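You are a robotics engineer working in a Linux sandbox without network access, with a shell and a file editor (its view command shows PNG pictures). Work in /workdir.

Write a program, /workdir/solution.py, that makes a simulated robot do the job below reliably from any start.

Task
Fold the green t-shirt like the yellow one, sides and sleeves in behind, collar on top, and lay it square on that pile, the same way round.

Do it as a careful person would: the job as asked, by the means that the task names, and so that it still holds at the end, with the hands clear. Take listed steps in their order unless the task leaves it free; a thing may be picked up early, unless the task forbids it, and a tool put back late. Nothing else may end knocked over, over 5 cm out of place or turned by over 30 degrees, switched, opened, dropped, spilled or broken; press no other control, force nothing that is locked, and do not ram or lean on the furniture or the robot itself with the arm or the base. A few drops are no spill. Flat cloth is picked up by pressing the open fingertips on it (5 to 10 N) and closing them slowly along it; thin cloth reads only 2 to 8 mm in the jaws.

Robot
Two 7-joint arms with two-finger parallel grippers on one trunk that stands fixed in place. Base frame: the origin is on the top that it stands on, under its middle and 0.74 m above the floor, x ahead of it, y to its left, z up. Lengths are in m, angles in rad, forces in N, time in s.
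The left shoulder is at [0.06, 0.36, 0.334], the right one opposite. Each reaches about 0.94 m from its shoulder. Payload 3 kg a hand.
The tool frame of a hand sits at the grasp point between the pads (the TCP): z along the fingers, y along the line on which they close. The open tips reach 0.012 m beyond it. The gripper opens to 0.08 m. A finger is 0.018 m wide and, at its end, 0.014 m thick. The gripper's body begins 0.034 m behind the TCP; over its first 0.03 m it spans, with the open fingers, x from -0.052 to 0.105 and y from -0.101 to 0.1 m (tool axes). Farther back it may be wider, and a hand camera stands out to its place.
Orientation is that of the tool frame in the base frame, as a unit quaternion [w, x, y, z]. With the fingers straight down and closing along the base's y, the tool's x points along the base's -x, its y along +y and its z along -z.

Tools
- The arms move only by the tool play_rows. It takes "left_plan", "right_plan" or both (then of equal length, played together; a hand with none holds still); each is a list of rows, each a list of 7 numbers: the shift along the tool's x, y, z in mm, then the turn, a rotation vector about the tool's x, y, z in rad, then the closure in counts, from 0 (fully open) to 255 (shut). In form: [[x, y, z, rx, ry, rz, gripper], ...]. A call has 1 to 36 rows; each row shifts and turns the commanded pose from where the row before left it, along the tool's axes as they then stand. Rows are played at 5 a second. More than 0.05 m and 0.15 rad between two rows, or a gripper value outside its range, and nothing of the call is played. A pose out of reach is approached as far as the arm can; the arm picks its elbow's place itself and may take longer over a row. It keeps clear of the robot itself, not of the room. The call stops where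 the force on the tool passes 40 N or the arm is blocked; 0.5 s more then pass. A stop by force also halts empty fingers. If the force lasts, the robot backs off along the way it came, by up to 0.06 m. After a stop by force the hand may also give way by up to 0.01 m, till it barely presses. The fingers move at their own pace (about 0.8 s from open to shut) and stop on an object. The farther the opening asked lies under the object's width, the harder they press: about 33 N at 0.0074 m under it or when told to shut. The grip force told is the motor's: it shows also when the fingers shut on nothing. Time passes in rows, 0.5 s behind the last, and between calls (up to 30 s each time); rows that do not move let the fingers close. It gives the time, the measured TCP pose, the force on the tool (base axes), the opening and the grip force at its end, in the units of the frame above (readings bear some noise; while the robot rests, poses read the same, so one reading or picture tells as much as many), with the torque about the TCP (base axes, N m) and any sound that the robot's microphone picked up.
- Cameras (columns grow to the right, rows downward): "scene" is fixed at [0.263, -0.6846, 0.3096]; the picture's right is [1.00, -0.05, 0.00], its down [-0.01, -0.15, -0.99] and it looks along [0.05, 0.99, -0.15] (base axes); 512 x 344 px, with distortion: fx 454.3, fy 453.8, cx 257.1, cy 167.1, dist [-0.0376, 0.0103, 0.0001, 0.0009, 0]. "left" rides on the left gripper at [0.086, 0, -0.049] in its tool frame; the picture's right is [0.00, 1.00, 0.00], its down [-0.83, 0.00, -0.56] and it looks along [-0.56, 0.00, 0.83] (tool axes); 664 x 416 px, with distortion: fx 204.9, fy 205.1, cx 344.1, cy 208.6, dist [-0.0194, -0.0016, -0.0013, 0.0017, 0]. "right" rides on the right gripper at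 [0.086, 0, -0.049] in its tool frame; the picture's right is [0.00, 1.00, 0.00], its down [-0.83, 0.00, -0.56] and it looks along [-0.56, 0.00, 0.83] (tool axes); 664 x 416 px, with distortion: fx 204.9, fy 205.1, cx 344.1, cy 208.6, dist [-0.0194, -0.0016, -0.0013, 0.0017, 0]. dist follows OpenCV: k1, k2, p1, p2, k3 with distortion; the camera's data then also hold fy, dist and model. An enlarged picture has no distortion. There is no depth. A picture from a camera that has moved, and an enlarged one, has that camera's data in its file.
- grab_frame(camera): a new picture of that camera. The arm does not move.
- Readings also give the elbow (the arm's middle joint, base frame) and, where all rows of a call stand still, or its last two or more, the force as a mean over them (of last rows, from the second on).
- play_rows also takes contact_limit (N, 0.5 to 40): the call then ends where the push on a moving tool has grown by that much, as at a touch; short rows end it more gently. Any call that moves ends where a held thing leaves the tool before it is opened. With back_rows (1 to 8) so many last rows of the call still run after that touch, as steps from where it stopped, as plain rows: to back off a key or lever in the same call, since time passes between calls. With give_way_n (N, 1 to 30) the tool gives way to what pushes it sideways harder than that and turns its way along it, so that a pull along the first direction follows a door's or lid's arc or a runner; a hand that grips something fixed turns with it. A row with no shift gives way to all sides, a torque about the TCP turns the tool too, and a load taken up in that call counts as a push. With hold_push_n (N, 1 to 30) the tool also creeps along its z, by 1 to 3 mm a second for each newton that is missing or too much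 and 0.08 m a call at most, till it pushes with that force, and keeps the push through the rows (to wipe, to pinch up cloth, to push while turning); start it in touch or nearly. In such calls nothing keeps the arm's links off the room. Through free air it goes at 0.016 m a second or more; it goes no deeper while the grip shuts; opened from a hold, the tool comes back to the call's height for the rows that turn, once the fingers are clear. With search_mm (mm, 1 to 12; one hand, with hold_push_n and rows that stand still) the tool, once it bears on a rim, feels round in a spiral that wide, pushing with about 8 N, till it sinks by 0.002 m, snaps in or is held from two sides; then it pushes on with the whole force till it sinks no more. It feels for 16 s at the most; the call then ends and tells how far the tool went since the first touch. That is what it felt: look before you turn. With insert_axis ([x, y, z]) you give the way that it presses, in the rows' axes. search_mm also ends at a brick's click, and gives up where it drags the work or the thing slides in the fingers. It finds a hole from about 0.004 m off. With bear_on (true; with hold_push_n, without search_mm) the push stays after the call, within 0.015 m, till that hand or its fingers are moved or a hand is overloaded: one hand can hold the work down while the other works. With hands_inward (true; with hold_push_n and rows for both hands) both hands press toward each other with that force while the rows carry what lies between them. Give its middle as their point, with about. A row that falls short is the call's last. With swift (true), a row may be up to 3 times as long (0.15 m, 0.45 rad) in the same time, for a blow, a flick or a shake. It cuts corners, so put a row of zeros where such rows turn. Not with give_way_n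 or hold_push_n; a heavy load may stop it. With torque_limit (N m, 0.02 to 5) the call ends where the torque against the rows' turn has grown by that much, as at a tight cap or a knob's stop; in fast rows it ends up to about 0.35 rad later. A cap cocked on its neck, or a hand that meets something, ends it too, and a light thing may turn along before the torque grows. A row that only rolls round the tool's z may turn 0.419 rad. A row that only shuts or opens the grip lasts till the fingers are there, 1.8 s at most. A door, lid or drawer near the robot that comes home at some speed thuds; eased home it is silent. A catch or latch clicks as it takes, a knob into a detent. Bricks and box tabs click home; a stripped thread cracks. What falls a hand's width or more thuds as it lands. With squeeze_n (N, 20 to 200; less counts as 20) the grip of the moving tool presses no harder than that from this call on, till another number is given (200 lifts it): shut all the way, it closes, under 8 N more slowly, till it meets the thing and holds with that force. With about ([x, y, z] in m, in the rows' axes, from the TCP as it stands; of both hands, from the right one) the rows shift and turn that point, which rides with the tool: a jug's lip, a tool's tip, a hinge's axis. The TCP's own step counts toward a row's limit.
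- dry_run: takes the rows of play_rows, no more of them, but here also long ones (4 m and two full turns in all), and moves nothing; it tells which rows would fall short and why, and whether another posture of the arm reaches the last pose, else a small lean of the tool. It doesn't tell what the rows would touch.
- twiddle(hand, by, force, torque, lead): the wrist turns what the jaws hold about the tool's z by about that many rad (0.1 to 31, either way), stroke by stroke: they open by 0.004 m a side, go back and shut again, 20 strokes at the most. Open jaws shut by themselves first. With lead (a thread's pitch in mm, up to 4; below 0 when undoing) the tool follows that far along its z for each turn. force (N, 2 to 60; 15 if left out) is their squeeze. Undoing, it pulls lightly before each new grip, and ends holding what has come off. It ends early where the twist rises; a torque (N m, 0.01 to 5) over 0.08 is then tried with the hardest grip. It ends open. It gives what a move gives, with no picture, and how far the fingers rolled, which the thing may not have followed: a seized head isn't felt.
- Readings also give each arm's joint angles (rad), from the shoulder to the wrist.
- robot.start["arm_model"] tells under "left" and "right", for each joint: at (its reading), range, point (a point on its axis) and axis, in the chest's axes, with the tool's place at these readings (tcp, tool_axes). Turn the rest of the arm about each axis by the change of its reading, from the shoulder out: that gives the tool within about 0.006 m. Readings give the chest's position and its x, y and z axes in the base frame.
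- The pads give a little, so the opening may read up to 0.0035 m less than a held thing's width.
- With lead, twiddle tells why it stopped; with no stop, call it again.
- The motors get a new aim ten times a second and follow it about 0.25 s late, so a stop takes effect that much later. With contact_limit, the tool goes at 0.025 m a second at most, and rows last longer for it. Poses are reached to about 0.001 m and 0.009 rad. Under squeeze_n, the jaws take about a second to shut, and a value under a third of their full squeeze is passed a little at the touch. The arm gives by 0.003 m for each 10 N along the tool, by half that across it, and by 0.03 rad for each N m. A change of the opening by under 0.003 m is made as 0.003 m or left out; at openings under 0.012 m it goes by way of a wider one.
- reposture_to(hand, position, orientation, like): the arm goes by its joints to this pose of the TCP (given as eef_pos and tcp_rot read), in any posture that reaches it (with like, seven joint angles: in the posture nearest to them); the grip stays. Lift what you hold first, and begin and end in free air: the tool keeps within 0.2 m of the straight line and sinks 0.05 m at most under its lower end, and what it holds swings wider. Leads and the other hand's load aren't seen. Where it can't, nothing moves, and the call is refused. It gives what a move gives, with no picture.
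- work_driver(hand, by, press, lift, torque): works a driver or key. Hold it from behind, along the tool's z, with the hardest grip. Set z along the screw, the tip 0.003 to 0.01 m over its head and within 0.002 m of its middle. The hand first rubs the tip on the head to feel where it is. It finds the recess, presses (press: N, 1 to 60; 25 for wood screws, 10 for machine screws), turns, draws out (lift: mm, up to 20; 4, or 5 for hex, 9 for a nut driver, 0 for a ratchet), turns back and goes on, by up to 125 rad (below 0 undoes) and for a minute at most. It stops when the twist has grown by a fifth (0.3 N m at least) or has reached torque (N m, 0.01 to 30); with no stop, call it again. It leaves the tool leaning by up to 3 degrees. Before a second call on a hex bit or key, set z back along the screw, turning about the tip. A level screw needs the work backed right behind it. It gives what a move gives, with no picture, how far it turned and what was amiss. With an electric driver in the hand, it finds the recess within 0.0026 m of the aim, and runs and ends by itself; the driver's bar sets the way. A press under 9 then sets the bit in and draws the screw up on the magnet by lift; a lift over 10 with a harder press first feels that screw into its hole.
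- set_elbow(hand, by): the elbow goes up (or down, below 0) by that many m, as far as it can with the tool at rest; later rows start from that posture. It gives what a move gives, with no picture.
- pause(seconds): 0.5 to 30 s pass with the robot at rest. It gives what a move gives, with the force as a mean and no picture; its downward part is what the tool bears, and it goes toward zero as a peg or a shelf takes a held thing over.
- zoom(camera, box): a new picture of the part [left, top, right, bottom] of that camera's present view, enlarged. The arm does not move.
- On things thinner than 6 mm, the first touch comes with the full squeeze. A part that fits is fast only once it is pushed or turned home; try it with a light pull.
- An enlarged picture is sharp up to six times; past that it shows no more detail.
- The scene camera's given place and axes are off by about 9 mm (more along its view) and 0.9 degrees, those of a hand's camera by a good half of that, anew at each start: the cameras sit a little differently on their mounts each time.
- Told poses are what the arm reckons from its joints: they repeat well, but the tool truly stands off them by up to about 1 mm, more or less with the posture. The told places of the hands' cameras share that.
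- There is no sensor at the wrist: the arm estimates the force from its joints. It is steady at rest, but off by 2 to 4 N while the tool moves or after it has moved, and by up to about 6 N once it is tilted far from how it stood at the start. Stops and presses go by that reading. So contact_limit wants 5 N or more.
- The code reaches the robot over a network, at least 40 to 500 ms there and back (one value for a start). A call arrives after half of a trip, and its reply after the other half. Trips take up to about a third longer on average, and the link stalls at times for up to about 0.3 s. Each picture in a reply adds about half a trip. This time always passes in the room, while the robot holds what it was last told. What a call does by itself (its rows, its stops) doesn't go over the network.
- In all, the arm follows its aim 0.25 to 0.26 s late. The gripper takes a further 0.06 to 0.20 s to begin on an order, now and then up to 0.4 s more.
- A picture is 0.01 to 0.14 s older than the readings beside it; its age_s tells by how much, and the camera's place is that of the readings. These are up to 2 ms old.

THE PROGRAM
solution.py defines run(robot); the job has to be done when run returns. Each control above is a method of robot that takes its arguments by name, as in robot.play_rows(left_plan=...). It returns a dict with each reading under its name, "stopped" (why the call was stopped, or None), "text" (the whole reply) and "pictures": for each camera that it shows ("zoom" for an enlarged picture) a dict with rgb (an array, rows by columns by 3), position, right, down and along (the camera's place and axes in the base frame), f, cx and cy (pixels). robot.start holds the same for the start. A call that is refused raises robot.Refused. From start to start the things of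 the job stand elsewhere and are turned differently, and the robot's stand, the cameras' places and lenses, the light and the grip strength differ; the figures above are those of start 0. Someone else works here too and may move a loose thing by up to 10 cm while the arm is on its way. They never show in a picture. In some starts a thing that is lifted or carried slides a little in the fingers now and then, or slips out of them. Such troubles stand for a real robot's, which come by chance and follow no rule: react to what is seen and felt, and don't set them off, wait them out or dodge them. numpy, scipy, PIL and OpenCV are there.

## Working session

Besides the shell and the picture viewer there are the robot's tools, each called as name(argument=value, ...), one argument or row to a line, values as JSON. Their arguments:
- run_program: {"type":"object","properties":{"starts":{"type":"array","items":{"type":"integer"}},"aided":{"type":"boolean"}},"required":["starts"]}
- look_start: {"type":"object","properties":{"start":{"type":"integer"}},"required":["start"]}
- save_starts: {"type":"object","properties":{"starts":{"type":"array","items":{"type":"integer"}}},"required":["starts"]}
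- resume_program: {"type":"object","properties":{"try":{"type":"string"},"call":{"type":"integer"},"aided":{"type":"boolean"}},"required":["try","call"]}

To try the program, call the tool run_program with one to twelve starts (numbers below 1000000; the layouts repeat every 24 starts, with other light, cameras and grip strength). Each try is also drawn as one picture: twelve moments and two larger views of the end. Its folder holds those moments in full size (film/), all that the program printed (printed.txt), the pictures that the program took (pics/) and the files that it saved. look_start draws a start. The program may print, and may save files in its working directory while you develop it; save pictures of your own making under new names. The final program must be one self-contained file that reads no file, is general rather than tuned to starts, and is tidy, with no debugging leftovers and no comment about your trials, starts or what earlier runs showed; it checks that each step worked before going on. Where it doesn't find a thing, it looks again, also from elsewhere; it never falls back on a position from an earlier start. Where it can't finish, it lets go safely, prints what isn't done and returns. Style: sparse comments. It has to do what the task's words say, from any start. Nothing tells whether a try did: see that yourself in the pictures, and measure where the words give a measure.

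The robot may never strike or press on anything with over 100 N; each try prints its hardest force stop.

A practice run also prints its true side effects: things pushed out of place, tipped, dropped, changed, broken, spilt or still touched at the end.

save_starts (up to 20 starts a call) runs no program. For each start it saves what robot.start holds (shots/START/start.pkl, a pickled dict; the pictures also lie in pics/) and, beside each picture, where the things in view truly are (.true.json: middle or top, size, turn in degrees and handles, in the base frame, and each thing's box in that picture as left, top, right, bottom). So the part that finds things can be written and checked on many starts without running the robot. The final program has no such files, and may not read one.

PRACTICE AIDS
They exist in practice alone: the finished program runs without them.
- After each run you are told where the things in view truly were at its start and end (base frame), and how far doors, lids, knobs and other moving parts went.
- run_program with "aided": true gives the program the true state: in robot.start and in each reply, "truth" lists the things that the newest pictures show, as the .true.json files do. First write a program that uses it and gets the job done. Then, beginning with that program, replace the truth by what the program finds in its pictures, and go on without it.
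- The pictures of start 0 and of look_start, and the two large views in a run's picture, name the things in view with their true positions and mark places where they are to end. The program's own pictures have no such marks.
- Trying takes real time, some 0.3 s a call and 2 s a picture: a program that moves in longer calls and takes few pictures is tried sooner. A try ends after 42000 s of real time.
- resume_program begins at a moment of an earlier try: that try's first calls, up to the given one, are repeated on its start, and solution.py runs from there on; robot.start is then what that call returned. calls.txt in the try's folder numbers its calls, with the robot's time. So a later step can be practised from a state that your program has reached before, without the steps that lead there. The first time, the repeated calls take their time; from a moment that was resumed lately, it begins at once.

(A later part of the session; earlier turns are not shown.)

```bash
cd /workdir; wc -l dev/new/*.py; cat dev/build.sh; cat dev/new/a_arms.py
```

```text
  350 dev/new/a_arms.py
  305 dev/new/b_see.py
  631 dev/new/c_job.py
   29 dev/new/y_dry.py
   42 dev/new/y_edge.py
   67 dev/new/z_dbg.py
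 1424 total
#!/bin/bash
cd /workdir/dev/new; cat a_arms.py b_see.py c_job.py "$@" > /workdir/solution.py
"""Folds a crumpled t-shirt like the one on the pile and lays it on that pile."""
import contextlib
import itertools
from collections import namedtuple

import cv2
import numpy as np
from scipy import ndimage
from scipy.spatial.transform import Rotation as Rot

HANDS = ("left", "right")
SIDE = {"left": 1, "right": -1}
OTHER = {"left": "right", "right": "left"}
FULL_OPEN = 0.08
CAMERA_AT = np.array([0.086, 0.0, -0.049])
CAMERA_TILT = 0.594
# The arms keep over the table: there are walls and furniture beyond it.
BACK_X, RIGHT_Y, LEFT_Y = -0.2, -0.66, 0.76
FAST, STEADY, GENTLE = 0.4, 0.22, 0.13


class Trouble(Exception):
    """A step did not work out."""


class OutOfReach(Trouble):
    """A step cannot be begun from here."""


# ---------------------------------------------------------------- geometry

def unit(v):
    return np.asarray(v, float) / (np.linalg.norm(v) + 1e-12)


def heading(v):
    return np.arctan2(v[1], v[0])


def direction(angle):
    return np.stack([np.cos(angle), np.sin(angle)], -1)


def wrap(angle, period=2 * np.pi):
    return (angle + period / 2) % period - period / 2


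class Frame:
    """A garment's axes on the table: u across it, v from the collar toward the hem."""

    def __init__(self, origin, angle):
        self.origin, self.angle = np.array(origin), angle
        self.across, self.along = direction(angle + np.pi / 2), direction(angle)

    def table(self, uv):
        return self.origin + np.asarray(uv) @ np.array([self.across, self.along])

    def local(self, xy):
        return (np.asarray(xy) - self.origin) @ np.array([self.across, self.along]).T


# ---------------------------------------------------------------- arms

# A hand's state: its place, its yaw (0 closes along y), its wrist's lean toward x and y, its opening.
PLACE, YAW, LEAN, OPENING = slice(0, 3), 3, slice(4, 6), 6
KEEP = np.nan
UNSAFE = 1000
MOST_ROWS = 36
DOWN = Rot.from_rotvec([0, np.pi, 0])
LEANS = np.array(list(itertools.product([0, -0.25, 0.25, 0.5, 0.75], [0, -0.22, 0.22, -0.5, 0.5])))


def state(xy=(KEEP, KEEP), z=KEEP, yaw=KEEP, lean=(KEEP, KEEP), opening=KEEP):
    return np.array([*xy, z, yaw, *lean, opening], float)


def rotation(states):
    s = np.reshape(states, (-1, 7))
    zero = np.zeros(len(s))
    return (Rot.from_rotvec(np.c_[-s[:, 5], s[:, 4], zero])
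            * Rot.from_rotvec(np.c_[zero, zero, s[:, YAW]]) * DOWN)


def rows_between(start, goal, count):
    states = np.linspace(start, goal, count + 1)
    rots = rotation(states)
    shifts = rots[:-1].inv().apply(np.diff(states[:, PLACE], axis=0)) * 1000
    turns = (rots[:-1].inv() * rots[1:]).as_rotvec()
    closure = np.clip(np.round(255 * (1 - states[1:, OPENING] / FULL_OPEN)), 0, 255)
    return np.c_[shifts, turns, closure]


def rows_needed(start, goal, pace):
    pieces = rows_between(start, goal, 8)
    shift, turn = (8 * np.linalg.norm(part, axis=1).max() for part in (pieces[:, :3], pieces[:, 3:6]))
    return int(np.ceil(max(shift / (200 * pace), turn / max(0.14, 0.65 * pace)) - 1e-6))


def leaning(wanted, scale=1.0):
    """The wanted state, then the same with other leans."""
    choices = np.tile(wanted, (len(LEANS), 1))
    choices[:, LEAN] += scale * LEANS
    return choices


def step(goals, pace=STEADY, rows=1, pressing=False):
    """Goals map a hand to a state, or to a choice of states with the preferred one first."""
    return {**goals, "pace": pace, "rows": rows, "pressing": pressing}


class ArmModel:
    """Predicts the joints and the swept volume of one arm for a batch of tool paths."""

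    # A joint, how far from it along its link and how far toward the other arm, and a radius.
    LINK_BALLS = np.array([
        [1, -0.27, 0, 0.09], [1, -0.13, -0.02, 0.07], [1, 0, 0.065, 0.064], [1, 0, -0.065, 0.064],
        [2, -0.21, 0.01, 0.065], [2, -0.1, 0, 0.062], [3, 0, 0.05, 0.062], [3, 0, -0.05, 0.062],
        [4, -0.3, 0, 0.062], [4, -0.22, 0, 0.06], [4, -0.15, 0.06, 0.05], [4, -0.075, 0.085, 0.045],
        [4, 0, 0.075, 0.06], [4, 0, 0, 0.056]])
    TOOL_BALLS = np.array([
        [0, 0, -0.245, 0.052], [0, 0, -0.19, 0.054], [0, 0, -0.13, 0.05], [0.055, 0, -0.12, 0.036],
        [0, 0, -0.07, 0.038], [0, 0.07, -0.064, 0.038], [0, -0.07, -0.064, 0.038],
        [-0.04, 0, -0.075, 0.027], [0.086, 0, -0.052, 0.026],
        [0, 0.025, -0.012, 0.018], [0, -0.025, -0.012, 0.018]])
    TOOL_CORNERS = np.array([[0, 0.1, -0.034], [0, -0.1, -0.034], [0.105, 0, -0.034],
                             [-0.052, 0, -0.034], [0, 0.03, 0.0], [0, -0.03, 0.0]])
    RADII = np.r_[LINK_BALLS[:, 3], TOOL_BALLS[:, 3]].astype(np.float32)
    COLUMN, LINKS, WRIST_ON = slice(0, 4), slice(4, 14), slice(11, None)

    def __init__(self, model, chest, side):
        self.side = side
        self.zero = np.array(model["at"])
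        self.low, self.high = np.array(model["range"]).T
        self.points = np.array(model["point"]) + chest
        self.axes = np.array([unit(a) for a in model["axis"]])
        self.tcp = np.array(model["tcp"]) + chest
        self.tool = Rot.from_matrix(np.array(model["tool_axes"]).T).as_matrix()
        self.skew = [np.cross(np.eye(3), a) for a in self.axes]

    def rough_yaw(self, q):
        return heading(-self.tool[:, 0]) + (q - self.zero) @ self.axes[:, 2]

    def forward(self, q):
        rot, shift = np.tile(np.eye(3), (len(q), 1, 1)), np.zeros((len(q), 3))
        points, axes = [], []
        for i, k in enumerate(self.skew):
            rows = rot.reshape(-1, 3)
            points.append((rows @ self.points[i]).reshape(-1, 3) + shift)
            axes.append((rows @ self.axes[i]).reshape(-1, 3))
            turn = (q[:, i] - self.zero[i])[:, None, None]
            rot = (rot + np.sin(turn) * (rows @ k).reshape(-1, 3, 3)
                   + (1 - np.cos(turn)) * (rows @ (k @ k)).reshape(-1, 3, 3))
            shift = points[-1] - (rot.reshape(-1, 3) @ self.points[i]).reshape(-1, 3)
        return rot @ self.tcp + shift, rot @ self.tool, np.stack(points, 1), np.stack(axes, 1)

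    def follow(self, q, states):
        """Joint paths for tool paths (paths x steps), moving the joints as little as it can."""
        rots = rotation(states).as_matrix().reshape(*states.shape[:2], 3, 3)
        path = []
        for t in range(states.shape[1]):
            for _ in range(2):
                tcp, rot, points, axes = self.forward(q)
                error = np.c_[states[:, t, PLACE] - tcp,
                              0.5 * np.cross(rot, rots[:, t], axis=1).sum(2)]
                jac = np.concatenate([np.cross(axes, tcp[:, None] - points), axes], 2)
                gram = jac.transpose(0, 2, 1) @ jac + 1e-4 * np.eye(6)
                move = (jac @ np.linalg.solve(gram, error[..., None]))[..., 0]
                move *= np.minimum(1, 0.5 / (np.abs(move).max(1, keepdims=True) + 1e-9))
                q = np.clip(q + move, self.low, self.high)
            path.append(q)
        return np.stack(path, 1)

    def rehearse(self, q, states, ground):
        """The last joints, the balls on the way and the least clearance of each path."""
        path = self.follow(q, states)
        joints = path.reshape(-1, 7)
        tcp, rot, p, a = self.forward(joints)
        joint = self.LINK_BALLS[:, 0].astype(int)
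        links = p[:, joint] - self.side * (self.LINK_BALLS[:, 1:2] * a[:, joint // 2 * 2]
                                           + self.LINK_BALLS[:, 2:3] * a[:, joint // 2 * 2 + 1])
        tool = tcp[:, None] + self.TOOL_BALLS[:, :3] @ rot.transpose(0, 2, 1)
        corners = tcp[:, None] + self.TOOL_CORNERS @ rot.transpose(0, 2, 1)
        balls = np.concatenate([links, tool], 1).astype(np.float32)
        x, y, z = balls.transpose(2, 0, 1)
        foot = np.sqrt((x - 0.02) ** 2 + y ** 2 + (z - 0.06) ** 2) - 0.06
        mast = np.hypot(x + 0.16 * z, y) - 0.022
        own = (distances(balls[:, self.COLUMN], balls[:, self.WRIST_ON])
               - self.RADII[self.COLUMN, None] - self.RADII[self.WRIST_ON])
        margins = np.stack([
            0.05 - 10 * np.linalg.norm(tcp - states[..., PLACE].reshape(-1, 3), axis=1),
            0.1 * (np.minimum(joints - self.low, self.high - joints).min(1) - 0.03),
            (np.minimum.reduce([x - BACK_X, y - RIGHT_Y, LEFT_Y - y]) - self.RADII).min(1),
            (np.minimum(foot, mast) - self.RADII).min(1),
            own.min((1, 2)),
            (z - self.RADII)[:, self.LINKS].min(1) - 0.06,
            2 * (corners[..., 2] - ground(corners[..., :2])).min(1)], 1)
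        shape = path.shape[:2]
        return path[:, -1], balls.reshape(*shape, -1, 3), margins.reshape(*shape, -1).min(1)


def distances(a, b):
    squares = (a * a).sum(-1)[..., None] + (b * b).sum(-1)[..., None, :] - 2 * a @ b.swapaxes(-1, -2)
    return np.sqrt(np.maximum(squares, 0))


def cheapest(costs, groups, count):
    """Indices of the few cheapest safe entries of each group."""
    order = np.argsort(costs)[:np.sum(costs < UNSAFE)]
    return np.array([i for g in np.unique(groups) for i in order[groups[order] == g][:count]], int)


def gap_between(left, right):
    """The least gap between the arms on each pair of paths."""
    gaps = distances(left, right) - ArmModel.RADII - ArmModel.RADII[:, None]
    return gaps.min((1, 2, 3), initial=1)


class Hands:
    """Both arms: plans their steps on the arm models and plays them as rows."""

    def __init__(self, robot):
        self.robot = robot
        self.reading = robot.start
        chest = np.array(robot.start["chest position"])
        self.model = {h: ArmModel(robot.start["arm_model"][h], chest, SIDE[h]) for h in HANDS}
        self.opening = {h: self.width(h) for h in HANDS}
        self.ground = lambda xy: 0.0
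        self.clearance = 0.025

    def place(self, hand):
        return np.array(self.reading[hand + "_eef_pos"])

    def joints(self, hand):
        return np.array(self.reading[hand + "_joint angles"])

    def width(self, hand):
        return self.reading[hand + "_grip_width"]

    def holds(self, hand):
        return self.opening[hand] == 0 and self.width(hand) > 0.0006

    def state(self, hand):
        rot = Rot.from_quat(np.roll(self.reading[hand + "_tcp_rot"], -1))
        up = rot.apply([0, 0, -1])
        lean = np.arccos(np.clip(up[2], -1, 1)) * unit(up[:2])
        yaw = self.model[hand].rough_yaw(self.joints(hand))
        upright = Rot.from_rotvec([lean[1], -lean[0], 0]) * rot
        yaw += wrap(heading(upright.apply([-1, 0, 0])) - yaw)
        return np.r_[self.place(hand), yaw, lean, self.opening[hand]]

    def natural(self, hand, goal):
        """The joints at that state after a straight way from the starting posture."""
        model = self.model[hand]
        way = np.linspace(state(model.tcp[:2], model.tcp[2], 0, (0, 0), 0), goal, 10)
        return model.follow(model.zero[None], way[None])[0, -1]

    def twist(self, hand):
        return np.abs(self.joints(hand) - self.natural(hand, self.state(hand))).max()

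    def straighten(self, hand, goal):
        self.reading = self.robot.reposture_to(
            hand=hand, position=goal[PLACE].tolist(), like=self.natural(hand, goal).tolist(),
            orientation=np.roll(rotation(goal).as_quat()[0], 1).tolist())

    def risk(self, margin):
        return 100 * np.maximum(0, self.clearance - margin) + UNSAFE * (margin < 0)

    def plan(self, options, batch=8):
        """The cheapest safe one of (cost, steps) options, as its index and its settled steps."""
        order = sorted(range(len(options)), key=lambda i: options[i][0])
        best = (UNSAFE, None, None)
        for first in range(0, len(order), batch):
            if best[0] < options[order[first]][0] + 6:
                break
            best = min(best, self.search(options, order[first:first + batch]), key=lambda b: b[0])
        if best[1] is None:
            raise OutOfReach("the arms cannot get there")
        return best[1:]

    def search(self, options, chosen, beam=2):
        """Beam search through the choices of each step."""
        which = np.array(chosen)
        cost = np.array([options[i][0] for i in which], float)
        joints = {h: np.tile(self.joints(h), (len(which), 1)) for h in HANDS}
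        trail = {h: np.tile(self.state(h), (len(which), 1, 1)) for h in HANDS}
        for n in range(len(options[which[0]][1])):
            steps = [options[i][1][n] for i in which]
            legs = {h: self.legs(h, steps, trail[h][:, -1]) for h in HANDS}
            travel = max(np.abs((end - start)[..., :6] / [0.07, 0.07, 0.07, 0.4, 0.3, 0.3]).max()
                         for start, end in legs.values())
            count = int(np.clip(np.ceil(travel), 1, 9))
            shares = np.arange(1, count + 1)[:, None] / count
            found = {}
            for hand, (start, end) in legs.items():
                states = start[:, :, None] + (end - start)[:, :, None] * shares
                q, balls, margins = self.model[hand].rehearse(
                    np.repeat(joints[hand], end.shape[1], 0), states.reshape(-1, count, 7), self.ground)
                effort = (np.square(end - end[:, :1])[..., LEAN].sum(-1)
                          + 0.5 * np.square(end - start)[..., LEAN].sum(-1))
                # A tightly bent arm presses unsteadily.
                bent = 40 * np.maximum(0, q[:, 3] - 2.7) * steps[0]["pressing"]
                found[hand] = (effort + (self.risk(margins.min(1)) + bent).reshape(effort.shape),
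                               q.reshape(*effort.shape, 7), balls.reshape(*effort.shape, count, -1, 3))
            left, right = found["left"], found["right"]
            total = cost[:, None, None] + left[0][:, :, None] + right[0][:, None]
            e, a, b = np.nonzero(total < UNSAFE)
            guess = total[e, a, b] + self.risk(gap_between(left[2][e, a, -1:], right[2][e, b, -1:]))
            e, a, b = (v[cheapest(guess, which[e], 60)] for v in (e, a, b))
            exact = total[e, a, b] + self.risk(gap_between(left[2][e, a], right[2][e, b]))
            kept = cheapest(exact, which[e], beam)
            if not len(kept):
                return UNSAFE, None, None
            which, cost = which[e[kept]], exact[kept]
            for hand, choice in zip(HANDS, (a[kept], b[kept])):
                joints[hand] = found[hand][1][e[kept], choice]
                trail[hand] = np.concatenate(
                    [trail[hand][e[kept]], legs[hand][1][e[kept], choice][:, None]], 1)
        k = np.argmin(cost)
        return cost[k], which[k], [{**s, **{h: trail[h][k, n + 1] for h in HANDS if h in s}}
                                   for n, s in enumerate(options[which[k]][1])]

    @staticmethod
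    def legs(hand, steps, starts):
        choices = [np.atleast_2d(s.get(hand, state())) for s in steps]
        ends = np.array([np.resize(c, (max(map(len, choices)), 7)) for c in choices])
        return starts[:, None], np.where(np.isnan(ends), starts[:, None], ends)

    def play(self, steps, **options):
        """Plays settled steps; tells whether the hands got there without a stop."""
        now = {h: self.state(h) for h in HANDS if any(h in s for s in steps)}
        rows, total = {h: [] for h in now}, 0
        for n, s in enumerate(steps):
            goals = {h: self.legs(h, [s], start[None])[1][0, 0] for h, start in now.items()}
            count = max([s["rows"]] + [rows_needed(now[h], goals[h], s["pace"]) for h in now])
            if n and total + count > MOST_ROWS:
                self.play(steps[:n], **options)
                return not self.reading["stopped"] and self.play(steps[n:], **options)
            for hand in now:
                rows[hand] += rows_between(now[hand], goals[hand], count).tolist()
            now, total = goals, total + count
        if any(s["pace"] > STEADY for s in steps):
            options["swift"] = True
        for first in range(0, total if now else 0, MOST_ROWS):
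            part = {h + "_plan": r[first:first + MOST_ROWS] for h, r in rows.items()}
            self.reading = self.robot.play_rows(**part, **options)
            if self.reading["stopped"]:
                break
        self.opening.update({h: goal[OPENING] for h, goal in now.items()})
        return not self.reading["stopped"] and all(
            np.linalg.norm(self.place(h) - goal[PLACE]) < 0.015 for h, goal in now.items())
```

```bash
cd /workdir; cat dev/new/c_job.py
```

```text
# ---------------------------------------------------------------- moves

LOOK_X, LOOK_HEIGHT = 0.35, 0.55
HUB_X = 0.42
PRESS = 7.5
FINGER_TIP = 0.011
# From above, a folded shirt's outline lies this far under its top.
RIM_DEPTH = 0.011
PINCH_LEANS = (0, 0.12, -0.12, 0.25, -0.25, 0.42, -0.38)
SHOULDER = np.array([0.06, 0.36])
OUTWARD = np.array([1.0, 0.0])

# Where to pinch, the direction in which the jaws close, and how far that direction may be off.
Grip = namedtuple("Grip", "xy closing slack")


def overhead(xy, height, yaw=0.0):
    """The state in which the hand's camera looks straight down on xy."""
    wanted = state((0, 0), 0, yaw, CAMERA_TILT * direction(yaw), FULL_OPEN)
    wanted[PLACE] = np.r_[xy, height] - rotation(wanted).apply(CAMERA_AT)[0]
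    return wanted


def parked(hand):
    return state((0.46, 0.49 * SIDE[hand]), 0.33, -0.4 * SIDE[hand], (0.25, 0))


def reaching(hand, xy):
    """The lean that eases the arm: away from its shoulder when near it, toward it when far."""
    out = xy - SHOULDER * [1, SIDE[hand]]
    return unit(out) * np.interp(np.linalg.norm(out), [0.2, 0.35, 0.55, 0.72, 0.9], [0.7, 0.4, 0.1, 0, -0.65])


def yaws_for(hand, grip, turn):
    """Costs and yaws that suit a grip which is then turned by that much."""
    middle = -1.45 * SIDE[hand] - turn / 2
    for off in sorted({0, grip.slack, -grip.slack}):
        yaw = middle + wrap(grip.closing + off - np.pi / 2 - middle, np.pi)
        for choice in (yaw, yaw - np.copysign(np.pi, yaw - middle)):
            if abs(choice - middle) + abs(turn) / 2 < 3.1:
                yield 3 * abs(off) + max(0, abs(choice - middle) - 1.7), choice


class Bar:
    """Both hands as the ends of a rigid bar; at turn 0 it lies along y, the left hand at +y."""

    def __init__(self, places, yaws):
        left, right = (places[h][:2] for h in HANDS)
        self.centre, self.half = (left + right) / 2, np.linalg.norm(left - right) / 2
        self.turn = wrap(heading(left - right) - np.pi / 2)
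        self.yaws = {h: yaws[h] - self.turn for h in HANDS}

    def at(self, centre, z, turn=0.0, lean=(0, 0), pace=STEADY, half=None, play=1.0):
        reach = (half or self.half) * direction(turn + np.pi / 2)
        ends = {h: centre + SIDE[h] * reach for h in HANDS}
        return step({h: leaning(state(xy, z, self.yaws[h] + turn, reaching(h, xy) if lean is None else lean, 0), play)
                     for h, xy in ends.items()}, pace)

    def lift(self, hub, z, turn=0.0, pace=STEADY):
        """Up from the table and round to hang over the hub."""
        return [self.at(0.75 * self.centre + 0.25 * hub, 0.12, self.turn, pace=pace),
                self.at(hub + [0.02, 0], 0.75 * z, 0.6 * self.turn + 0.4 * turn, pace=pace),
                self.at(hub, z, turn)]

    def lay(self, end, low, way, length, room, half=None):
        """Down a slope as long as the cloth, so that it is drawn flat behind the hands."""
        start = end - room * way
        lean = 0.3 * OUTWARD
        return [self.at(start, length + 0.015, lean=lean), step({}, rows=2),
                self.at(start, min(room, length), lean=lean),
                self.at(end - 0.5 * room * way, 0.5 * room + 0.3 * low, lean=lean, pace=0.2),
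                self.at(end - 0.04 * way, low + 0.02, lean=lean, pace=0.18, half=half, play=0.8),
                self.at(end, low, lean=lean, pace=GENTLE, half=half, play=0.8)]


# ---------------------------------------------------------------- the job

LAST_START, TIME_LIMIT = 600, 1000
MOST_HOLDS = 6
# Half the width of the folded strip at the shoulders and at the hem.
SHOULDER_V, SHOULDER_HALF, HEM_HALF = 0.045, 0.078, 0.088
# The strip is held at this share of its length, and this far from its edges.
CROSS_SHARE, INSET = 0.525, 0.04


class Job:
    def __init__(self, robot):
        self.robot = robot
        self.hands = Hands(robot)
        self.pile = None
        self.camera_error = np.zeros(3)
        self.front = None
        self.sides_folded = 0
        self.ends_held = []
        self.misses = 0

    def beside_pile(self, room):
        """The y nearest to the robot's middle that leaves that much room up to the pile."""
        return min(0.0, self.pile.centre[1] - self.pile.width / 2 - room)

    @property
    def middle(self):
        return self.beside_pile(0.3)

    @property
    def hub(self):
        return np.array([HUB_X, self.middle])

    # ---- moving

    def go(self, steps):
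        """Plays settled steps and checks that nothing was met or lost."""
        holding = [h for h in HANDS if self.hands.holds(h)]
        arrived = self.hands.play(steps)
        if not arrived:
            self.hands.clearance = min(0.045, self.hands.clearance + 0.01)
            last = [s for s in steps if any(h in s for h in HANDS)][-1]
            arrived = not self.hands.reading["stopped"] and self.hands.play([{**last, "pace": GENTLE}])
        if not all(self.hands.holds(h) for h in holding):
            raise Trouble("the cloth slipped out of the fingers")
        if not arrived:
            raise Trouble("a move was cut short")

    def move(self, *options):
        self.go(self.hands.plan(options)[1])

    def go_to(self, goals):
        """Takes empty hands to their goals, up and out of each other's way."""
        def rising(hand, share, out):
            now, goal = self.hands.state(hand), goals[hand]
            xy = now[:2] + share * (goal[:2] - now[:2]) + [0, out * SIDE[hand]]
            return leaning(state((max(xy[0], 0.36), xy[1]), max(now[2], 0.2), now[YAW] + share * (goal[YAW] - now[YAW]),
                                 (0, 0), goal[OPENING]))

        goals = {h: goal for h, goal in goals.items() if np.abs(self.hands.state(h) - goal)[:6].max() > 0.02}
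        if not goals:
            return
        options = [(0, [step(goals, FAST), step({})])]
        options += [(1, [step({h: rising(h, share, out) for h in goals}, FAST), step(goals, FAST)])
                    for share in (0, 0.4) for out in (0.05, 0.2)]
        try:
            self.go([s for s in self.hands.plan(options)[1] if any(h in s for h in HANDS)])
        except Trouble:
            if any(self.hands.holds(h) for h in HANDS):
                raise
            for hand in sorted(goals, key=lambda h: -abs(goals[h][1])):
                self.hands.straighten(hand, goals[hand])
        for hand, goal in goals.items():
            if self.hands.twist(hand) > 0.5:
                with contextlib.suppress(self.robot.Refused):
                    self.hands.straighten(hand, goal)

    def approach(self, grips, yaws, opening, height, others=()):
        """Three steps that bring the open fingertips just over their grips."""
        def touching(hand, above):
            xy, axis = grips[hand].xy, direction(yaws[hand])
            return np.array([state(xy + axis * np.tan(lean) * (height - 0.004), self.pile.ground(xy) + height + above,
                                   yaws[hand], lean * axis, opening) for lean in PINCH_LEANS])

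        def waiting(hand):
            x, y = grips[hand].xy
            return leaning(state((max(x, 0.33), y + 0.1 * SIDE[hand]), 0.24, yaws[hand], (0, 0), opening))

        return [step({**{h: waiting(h) for h in grips}, **{h: parked(h) for h in others}}, FAST),
                step({h: touching(h, 0.05) for h in grips}, FAST, pressing=True),
                step({h: touching(h, 0) for h in grips}, pressing=True)]

    def press(self, hands, rows):
        """Lets the fingertips sink until they press lightly; tells whether they do."""
        for count in (rows, 4, 4, 4):
            self.hands.play([step({h: state() for h in hands}, rows=count)], hold_push_n=PRESS)
            if all(self.hands.reading[h + "_ft_force"][2] > 0.55 * PRESS for h in hands):
                return True
        return False

    def pinch(self, hands, height):
        """Presses the open fingertips on the cloth and closes them slowly along it."""
        arms = self.hands
        self.press(hands, 7 if height > 0.024 else 4)
        for _ in range(3):
            arms.opening.update({h: arms.width(h) for h in hands})
            rows = int(np.ceil((max(arms.width(h) for h in hands) - 0.016) / 0.006))
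            slowly = [step({h: state(opening=0.014) for h in hands}, rows=rows)] if rows > 0 else []
            arms.play(slowly + [step({h: state(opening=0) for h in hands})], hold_push_n=PRESS)
            if not arms.reading["stopped"]:
                break
        self.misses = 0 if all(arms.holds(h) for h in hands) else self.misses + 1
        if self.misses:
            raise Trouble("a pinch caught no cloth")

    def let_go(self, hands=HANDS, away=(0.015, 0), opening=0.022):
        self.hands.play([step({h: state(opening=opening) for h in hands}),
                         step({h: state(self.hands.place(h)[:2] + away, self.hands.place(h)[2] + 0.05)
                               for h in hands}, GENTLE)])

    def put_down(self):
        """Lowers whatever is still held onto the table and lets go of it."""
        arms = self.hands
        holding = [h for h in HANDS if arms.holds(h)]
        if any(arms.place(h)[2] > 0.12 for h in holding):
            shift = self.hub - [0.04, 0] - np.mean([arms.place(h)[:2] for h in holding], 0)
            goals = {h: leaning(state(arms.place(h)[:2] + shift, 0.08, lean=(0, 0))) for h in holding}
            aside = {h: parked(h) for h in HANDS if h not in holding}
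            try:
                arms.play(arms.plan([(0, [step(aside), step(goals)])])[1])
            except Trouble:
                pass
        low = [h for h in HANDS if h in holding or arms.place(h)[2] < 0.12]
        if low:
            self.let_go(low, opening=0.03)

    def held_bar(self):
        return Bar({h: self.hands.place(h) for h in HANDS}, {h: self.hands.state(h)[YAW] for h in HANDS})

    def pick_up(self, pairs, routes, opening=0.04, height=0.02, spare=0.0):
        """Pinches one of the (cost, left grip, right grip) pairs; gives the bar and its route."""
        options, bars = [], []
        for cost, *pair in pairs:
            grips = dict(zip(HANDS, pair))
            turn = -wrap(heading(pair[0].xy - pair[1].xy) - np.pi / 2)
            if abs(turn) > 2.3:
                continue
            for (a, left), (b, right) in itertools.product(*(yaws_for(h, grips[h], turn) for h in HANDS)):
                yaws = {"left": left, "right": right}
                bar = Bar({h: grips[h].xy for h in HANDS}, yaws)
                bar.half += spare
                for extra, steps in routes(bar):
                    options.append((cost + a + b + extra, self.approach(grips, yaws, opening, height) + steps))
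                    bars.append(bar)
        index, steps = self.hands.plan(options)
        self.go(steps[:3])
        self.pinch(HANDS, height)
        return bars[index], steps[3:]

    # ---- looking

    def picture(self, hand, xy, height=LOOK_HEIGHT, yaw=0.0, wide=False):
        goals = {hand: overhead(xy, height, yaw)}
        if not self.hands.holds(OTHER[hand]):
            goals[OTHER[hand]] = parked(OTHER[hand])
        self.go_to(goals)
        if wide:
            picture = self.robot.grab_frame(camera=hand)["pictures"][hand]
        else:
            lens = self.robot.start["pictures"][hand]
            box = np.array([lens["cx"], lens["cy"]] * 2) + lens["f"] * np.array([-0.75, -0.53, 0.75, 0.41])
            picture = self.robot.zoom(camera=hand, box=[int(b) for b in box])["pictures"]["zoom"]
        return {**picture, "position": np.array(picture["position"]) - self.camera_error * (hand == "left")}

    def search(self, find, height, hand="left"):
        """Looks all over the table until that thing is found; gives it and the picture."""
        for y in (0, 0.3, -0.25):
            picture = self.picture(hand, (LOOK_X, y * SIDE[hand]), wide=True)
            try:
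                return find(plan_view(picture, height)), picture
            except Trouble as trouble:
                missing = trouble
        raise missing

    def look(self, hand="left"):
        try:
            shirt = Shirt(plan_view(self.picture(hand, (LOOK_X, self.middle)), 0.005), self.pile)
            if np.abs(shirt.outline[:, 1] - self.middle).max() < 0.39:
                return shirt
        except Trouble:
            pass
        shirt = self.search(lambda rgb: Shirt(rgb, self.pile), 0.005, hand)[0]
        return Shirt(plan_view(self.picture(hand, (LOOK_X, shirt.centre[1])), 0.005), self.pile)

    def see_pile(self, xy, height, yaw=0.0):
        picture = self.picture("left", xy, LOOK_HEIGHT + height, yaw)
        return Pile(plan_view(picture, height - RIM_DEPTH), height)

    def find_pile(self):
        """Finds the pile and feels its height; several views of it tell the camera's error."""
        self.camera_error = np.zeros(3)
        guess = 0.04
        far, wide = self.search(lambda rgb: Pile(rgb, guess), guess - RIM_DEPTH)
        first, second = (self.see_pile(far.centre, guess, yaw) for yaw in (-np.pi / 4, np.pi / 4))
        dx, dy = second.centre - first.centre
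        error = np.array([dy, -dx]) / np.sqrt(2)
        centre = (first.centre + second.centre) / 2 - error / np.sqrt(2)
        slant = centre - wide["position"][:2]
        seen = guess + (far.centre - error - centre) @ slant / max(slant @ slant, 0.04) * (LOOK_HEIGHT - guess)
        if abs(seen - guess) > 0.05 or np.linalg.norm(error) > 0.03:
            raise Trouble("the pile did not stay where it was")
        spot = centre + [0.05, 0]
        above = state(spot, seen + 0.06, 0, reaching("left", spot), 0.03)
        self.go_to({"left": above})
        self.press(["left"], 12)
        height = self.hands.place("left")[2] - FINGER_TIP
        self.go([step({"left": above})])
        if abs(height - seen) > 0.035:
            raise Trouble("the pile is not where it was seen")
        self.camera_error = np.r_[error, seen - height]
        self.front = front_edge(plan_view({**wide, "position": wide["position"] - self.camera_error}, 0))
        second.height, second.frame.origin = height, second.frame.origin + centre - second.centre
        second.centre = centre
        self.pile, self.hands.ground = second, second.ground

    def check_pile(self):
        """Looks at the pile again, and finds it anew if it is not there any more."""
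        try:
            pile = self.see_pile(self.pile.centre, self.pile.height)
            if np.linalg.norm(pile.centre - self.pile.centre) > 0.03:
                pile = self.see_pile(pile.centre, pile.height)
            self.pile, self.hands.ground = pile, pile.ground
        except Trouble:
            self.find_pile()

    def front_faces_robot(self, bar, guess):
        """Whether the shirt that hangs from the bar has its print toward the robot."""
        picture = self.robot.grab_frame(camera="scene")["pictures"]["scene"]
        s, z = np.meshgrid(np.arange(-0.16, 0.16, CELL), np.arange(0.06, 0.38, CELL))
        plane = np.dstack([bar.centre + s[..., None] * direction(bar.turn + np.pi / 2), z])
< truncated lines 318-343 >
... + [
                    step({hand: leaning(up)}), at(-0.12, 0.5, 0.3), at(-0.23, 0.51, STEADY), step({}, rows=2),
                    at(0.02, 0.26, 0.28), at(0.26, 0.05, 0.28)]))
                takers.append(hand)
        index, steps = self.hands.plan(options)
        self.go(steps[:3])
        self.pinch([takers[index]], height)
        self.go(steps[3:])
        return takers[index]

    def draw_out(self, shirt):
        """Takes the farthest tip, time and again, until a sleeve and the opposite hem corner are held."""
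        print("drawing the shirt out by its tips")
        tip = shirt.farthest(shirt.centre)
        hand = self.trail(HANDS, self.tip_grip(shirt, tip), 0.06, 0.045)
        held_notch = shirt.notch(tip)
        for enough in (0.44, 0.425, 0.39, 0):
            shirt = self.look(OTHER[hand])
            held = self.hands.place(hand)[:2]
            tip = shirt.farthest(held)
            grip = self.tip_grip(shirt, tip)
            if np.linalg.norm(tip - held) > enough:
                break
            self.let_go([hand], opening=0.04)
            hand = self.trail([OTHER[hand]], grip, 0.045, 0.03)
            held_notch = shirt.notch(tip)
        free = OTHER[hand]
        options = [(cost, self.approach({free: grip}, {free: yaw}, 0.045, 0.03)) for cost, yaw in yaws_for(free, grip, 0)]
        self.move(*options)
        self.pinch([free], 0.03)
        return {hand: held_notch, free: shirt.notch(tip)}

    def open_diagonally(self, notches):
        """Lays the held diagonal out; gives the shirt and the direction from its collar to its hem."""
        bar = self.held_bar()
        bar.half -= 0.006
        end = np.array([self.front - 0.055, self.middle])
        steps = self.hands.plan([(20 * (0.29 - room), bar.lift(self.hub, 0.36) + bar.lay(end, 0.035, OUTWARD, 0.31, room))
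                                 for room in (0.29, 0.26, 0.23, 0.19)])[1]
        self.go(steps[:3])
        self.shake()
        self.go(steps[3:])
        self.let_go(opening=0.04)
        shirt = self.look()
        fit = Fit(shirt)
        if fit.quality > 0.5:
            return shirt, fit.frame.angle
        sleeve = max(HANDS, key=lambda h: notches[h] + shirt.notch(shirt.extreme([0.3, SIDE[h]])))
        return shirt, -0.63 * SIDE[sleeve]

    def shake(self):
        now = {h: self.hands.place(h) for h in HANDS}
        self.go([step({h: state(p[:2] + [dx, 0], p[2] + dz) for h, p in now.items()}, 0.6)
                 for dx, dz in ((0.04, 0.03), (-0.04, -0.01), (0.04, 0.03), (-0.04, -0.01), (0, 0))])

    def hang_open(self, grips, height, z, widest):
        """Hangs the shirt from two grips and draws them apart until the cloth is taut."""
        sight = heading(np.array(self.robot.start["pictures"]["scene"]["position"][:2]) - self.hub)
        turn = np.clip(0.4 * wrap(sight, np.pi), -0.5, 0.5)
        bar, steps = self.pick_up([(0, *grips), (0, *grips[::-1])],
                                  lambda bar: [(0.5 * abs(bar.turn), bar.lift(self.hub, z, turn))], height=height)
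        self.go(steps)
        apart = min(0.07, widest - bar.half) * direction(turn + np.pi / 2)
        if widest > bar.half + 0.004:
            self.hands.play([step({h: state(self.hands.place(h)[:2] + SIDE[h] * apart) for h in HANDS})],
                            contact_limit=5)
        held = self.held_bar()
        held.half -= 0.006
        return held, bar

    def lay_inward(self, bar, length, y):
        self.move(*[(40 * out + 15 * low, bar.lay(np.array([self.front + 0.01 - length + out, y]), low, -OUTWARD,
                                                  length, length + 0.01, min(bar.half, 0.14)))
                    for out in (0, 0.02, 0.045, 0.08) for low in (0.035, 0.06, 0.1)])
        self.let_go(away=(0.01, 0))

    def hold_top(self, shirt, angle):
        """Hangs the shirt by its sleeves or shoulders, and lays it with the hem away from the robot."""
        print("hanging the shirt by its top")
        frame = Frame([0, 0], angle)
        grips = [self.tip_grip(shirt, shirt.extreme(frame.table([side, -0.9]))) for side in (1, -1)]
        if np.linalg.norm(grips[0].xy - grips[1].xy) < 0.16:
            raise OutOfReach("the top of the shirt is not spread")
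        bar = self.hang_open(grips, 0.028, 0.42, 0.22)[0]
        self.ends_held.append("top")
        self.lay_inward(bar, 0.36, self.middle)

    def hold_hem(self, shirt, angle):
        """Hangs the shirt by its hem and lays it face up."""
        print("hanging the shirt by its hem")
        frame = Frame([0, 0], angle)
        corners = [shirt.extreme(frame.table([side, 1])) - frame.table([0.021 * side, 0.032]) for side in (1, -1)]
        grips = [Grip(shirt.inside(xy, 0.016 + 0.004 * self.misses, self.front - 0.025), angle, 0.6) for xy in corners]
        if np.linalg.norm(grips[0].xy - grips[1].xy) < 0.16:
            raise OutOfReach("the hem of the shirt is not spread")
        bar, before = self.hang_open(grips, 0.022, 0.44, 0.15)
        self.ends_held.append("hem")
        guess = (shirt.print_share > 0.25) == (frame.along @ direction(before.turn) > 0)
        # Off the middle, the near end of a fold line is farther from the arm that takes it.
        y = min(self.middle, -0.05)
        if self.front_faces_robot(bar, guess):
            end = np.array([self.front - 0.022, y])
            self.move(*[(30 * (0.375 - room), bar.lay(end, 0.024, OUTWARD, 0.385, room))
                        for room in (0.375, 0.36, 0.345, 0.325, 0.3)])
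            self.let_go()
        else:
            self.lay_inward(bar, 0.38, y)

    def open_out(self, shirt, fit):
        """One more step toward a flat shirt: hanging it by one end lets the other fall open."""
        if self.sides_folded:
            self.sides_folded, self.ends_held = 0, ["fold"] * MOST_HOLDS
        last = self.ends_held[-1] if self.ends_held else None
        merits = {self.hold_hem: fit.hem + 0.5 * fit.sides + 0.3 * (last == "top"),
                  self.hold_top: fit.top + 0.25 + 0.3 * (last == "hem")}
        if shirt.area > 0.07 and len(self.ends_held) < MOST_HOLDS:
            for hold in sorted(merits, key=merits.get, reverse=True):
                if merits[hold] > 0.7:
                    try:
                        return hold(shirt, fit.frame.angle)
                    except OutOfReach as trouble:
                        if any(self.hands.holds(h) for h in HANDS):
                            raise
                        print(trouble)
        self.ends_held = []
        self.hold_top(*self.open_diagonally(self.draw_out(shirt)))

    # ---- folding

    def sides_behind(self, fit):
        """How many sides are folded, if the shirt lies straight and face up; else None."""
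        if fit.collar < 0.45 or min(fit.ends(u)[1] for u in (-0.04, 0, 0.04)) < LENGTH - 0.07:
            return None
        spans = fit.spans()[1]
        count = np.sum(spans.min(0) < 0.115)
        folded = (spans[:5].min(0) > 0.06) & (spans.max(0) < 0.12) & (np.ptp(spans, axis=0) < 0.045)
        return count if count == folded.sum() <= self.sides_folded else None

    def line_grips(self, fit, shoulder_u, hem_u, way):
        """Left and right grips on a fold line, as seen in the direction of that way."""
        ends = fit.frame.table([[shoulder_u, SHOULDER_V], [hem_u, fit.ends(hem_u)[1] - 0.03]])
        line = np.linspace(*ends, 100)
        line = line[line[:, 0] < self.front - 0.014]
        closing = heading(ends[1] - ends[0]) + np.pi / 2
        if len(line) < 80:
            raise OutOfReach("the fold line is not on the table")
        return [Grip(xy, closing, 0) for xy in sorted(line[[0, -1]], key=lambda p: -p @ [-way[1], way[0]])]

    def fold_first_side(self, fit):
        """Lifts the shirt along one fold line and lays it down over that side."""
        print("folding the first side behind")
        low, high = fit.span(0.31)
        hem_middle = (low + high) / 2 if high - low > 0.28 else 0
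        pairs = [(0, *self.line_grips(fit, side * SHOULDER_HALF, hem_middle + side * HEM_HALF, side * fit.frame.across))
                 for side in (1, -1)]
        end = np.array([self.front - 0.035, self.beside_pile(0.26)])
        self.go(self.pick_up(pairs, lambda bar: [
            (30 * (0.3 - room), bar.lift(self.hub, 0.37) + bar.lay(end, 0.026, OUTWARD, 0.325, room))
            for room in (0.3, 0.275, 0.25)], spare=0.004)[1])
        self.let_go()
        self.sides_folded = 1

    def fold_second_side(self, fit):
        """Lifts the other fold line over the first and brings it back, so that its side falls under."""
        print("folding the second side behind")
        stations, spans = fit.spans()
        side = 1 if spans[:, 1].mean() < spans[:, 0].mean() else -1
        edge = np.polyval(np.polyfit(stations, spans[:, max(side, 0)], 1), [SHOULDER_V, LENGTH - 0.03])
        way = side * fit.frame.across
        pair = self.line_grips(fit, side * (edge[0] - 3 * SHOULDER_HALF) / 2, side * (edge[1] - 2 * HEM_HALF), way)

        def route(bar):
            def at(out, z, pace):
                return bar.at(bar.centre + out * direction(bar.turn), z, bar.turn, -0.1 * way, pace, play=0.6)

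            return [(0, [at(0.06, 0.1, 0.15), at(0.16, 0.175, 0.15), step({}, rows=2),
                         at(0.095, 0.12, GENTLE), at(0.03, 0.045, GENTLE), at(0.008, 0.028, 0.1)])]

        self.go(self.pick_up([(0, *pair)], route, height=0.022, spare=0.003)[1])
        self.let_go(away=(0, 0))
        self.sides_folded = 2

    def fold_onto_pile(self, fit):
        """Lifts the strip across its middle and lays it on the pile, the collar's half on top."""
        print("folding the shirt across and onto the pile")
        stations, spans = fit.spans()
        skew, shift = np.polyfit(stations, (spans[:, 1] - spans[:, 0]) / 2, 1)
        strip = Frame(fit.frame.table([shift, 0]), fit.frame.angle + skew)
        v = CROSS_SHARE * np.clip(fit.ends(0)[1], LENGTH, LENGTH + 0.04)
        half = np.ptp(fit.span(v)) / 2
        # Grips well inside the edges hold the folded sides, which would else swing out.
        pairs = [(150 * (2 * INSET - left - right), *(Grip(strip.table([u, v]), strip.angle, 0)
                                                     for u in (half - left, right - half)))
                 for left, right in ((INSET, INSET), (INSET, 0.028), (INSET, 0.018), (0.025, 0.02))]
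        pile = self.pile
        way, turn = pile.frame.along, pile.frame.angle

        def route(bar):
            end = pile.frame.table([strip.local(bar.centre)[0], pile.length - 0.021])
            for room, nearer in itertools.product((0.18, 0.16), (0, 0.008)):
                def at(back, up, pace=GENTLE):
                    return bar.at(end - back * way - [0, nearer], pile.height + up, turn, None, pace, play=0.6)

                lift = bar.lift(np.array([HUB_X - 0.02, self.middle + 0.06]), 0.32, pace=0.15)
                yield 100 * (0.18 - room) + 300 * nearer, lift + [
                    at(0.07, 0.28, STEADY), at(room, 0.25, 0.15), step({}, rows=2),
                    at(room - 0.005, 0.214), at(0.085, 0.135), at(0, 0.033 + nearer)]

        self.go(self.pick_up(pairs, route, 0.05, 0.026, spare=0.002)[1])
        self.let_go(away=0.02 * way, opening=0.03)

    def shirt_on_pile(self, xy):
        picture = self.picture("left", xy, LOOK_HEIGHT + self.pile.height)
        return plan_view(picture, self.pile.height + 0.016)

    def take_off_pile(self, shirt):
        print("taking the shirt off the pile")
        shirt = Shirt(self.shirt_on_pile(shirt.centre))
        grip = Grip(shirt.inside(shirt.centre, 0.04, self.front - 0.03), np.pi / 2, 0.7)
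        carry = [step({"left": leaning(state(xy, z, -0.5, (0.3, 0), 0))})
                 for xy, z in (((0.38, grip.xy[1]), 0.3), (self.hub, 0.45))]
        steps = self.hands.plan([(cost, self.approach({"left": grip}, {"left": yaw}, 0.06, 0.05, ["right"]) + carry)
                                 for cost, yaw in yaws_for("left", grip, 0)])[1]
        self.go(steps[:3])
        self.pinch(["left"], 0.05)
        self.go(steps[3:])
        self.put_down()
        self.sides_folded, self.ends_held = 0, []

    def faults(self):
        """What is wrong with the shirt as it lies on the pile."""
        pile = self.pile
        rgb = self.shirt_on_pile(pile.centre)
        shirt = Shirt(rgb)
        low, high = np.percentile(pile.frame.local(shirt.outline), [0.5, 99.5], axis=0)
        # How far it stands out beyond the right, the collar's, the left and the far edge.
        out = np.r_[[-pile.width / 2, 0] - low, high - [pile.width / 2, pile.length]]
        size = high - low - [pile.width, pile.length]
        fit = Fit(shirt, pile.frame.angle)
        collar = pile.frame.local(fit.frame.origin)[0] - (low[0] + high[0]) / 2
        bare = MAP_POINTS[colours(rgb)[2] & (distance_to(shirt.mask) > 0.03)]
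        print("edges", np.round(out, 3), "size", np.round(size, 3), "collar %.3f %.2f" % (collar, fit.collar), len(bare))
        checks = {"it is not square on the pile": np.abs(out).max() > 0.022 or len(bare) > 200,
                  "it is not the size of the others": np.abs(size).max() > 0.025,
                  "its collar is not in the middle on top": fit.collar < 0.4 or abs(collar) > 0.02}
        return [fault for fault, found in checks.items() if found]

    def advance(self):
        """Does the next step; tells whether that was to lay the shirt on the pile."""
        if self.pile is None:
            self.find_pile()
        shirt = self.look()
        if np.mean(self.pile.distance(shirt.points) < 0) > 0.04:
            self.take_off_pile(shirt)
            self.pile = None
            return False
        fit = Fit(shirt)
        sides = self.sides_behind(fit)
        if sides is None:
            self.open_out(shirt, fit)
        elif sides == 0:
            self.fold_first_side(fit)
        elif sides == 1:
            self.fold_second_side(fit)
        else:
            self.check_pile()
            self.fold_onto_pile(fit)
        return sides == 2


def run(robot):
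    job = Job(robot)
    setbacks = 0
    while job.hands.reading["time"] < TIME_LIMIT and setbacks < 12:
        undone = ["the shirt is not folded and not on the pile"]
        try:
            if job.advance():
                undone = job.faults()
                if not undone or job.hands.reading["time"] > LAST_START:
                    break
                print("beginning again:", "; ".join(undone))
        except (Trouble, robot.Refused) as trouble:
            print("setback:", trouble)
            setbacks += 1
            with contextlib.suppress(Trouble, robot.Refused):
                job.put_down()
    with contextlib.suppress(Trouble, robot.Refused):
        job.go_to({h: parked(h) for h in HANDS})
    print("not done: " + "; ".join(undone) if undone else "done: the shirt lies folded on the pile")
```

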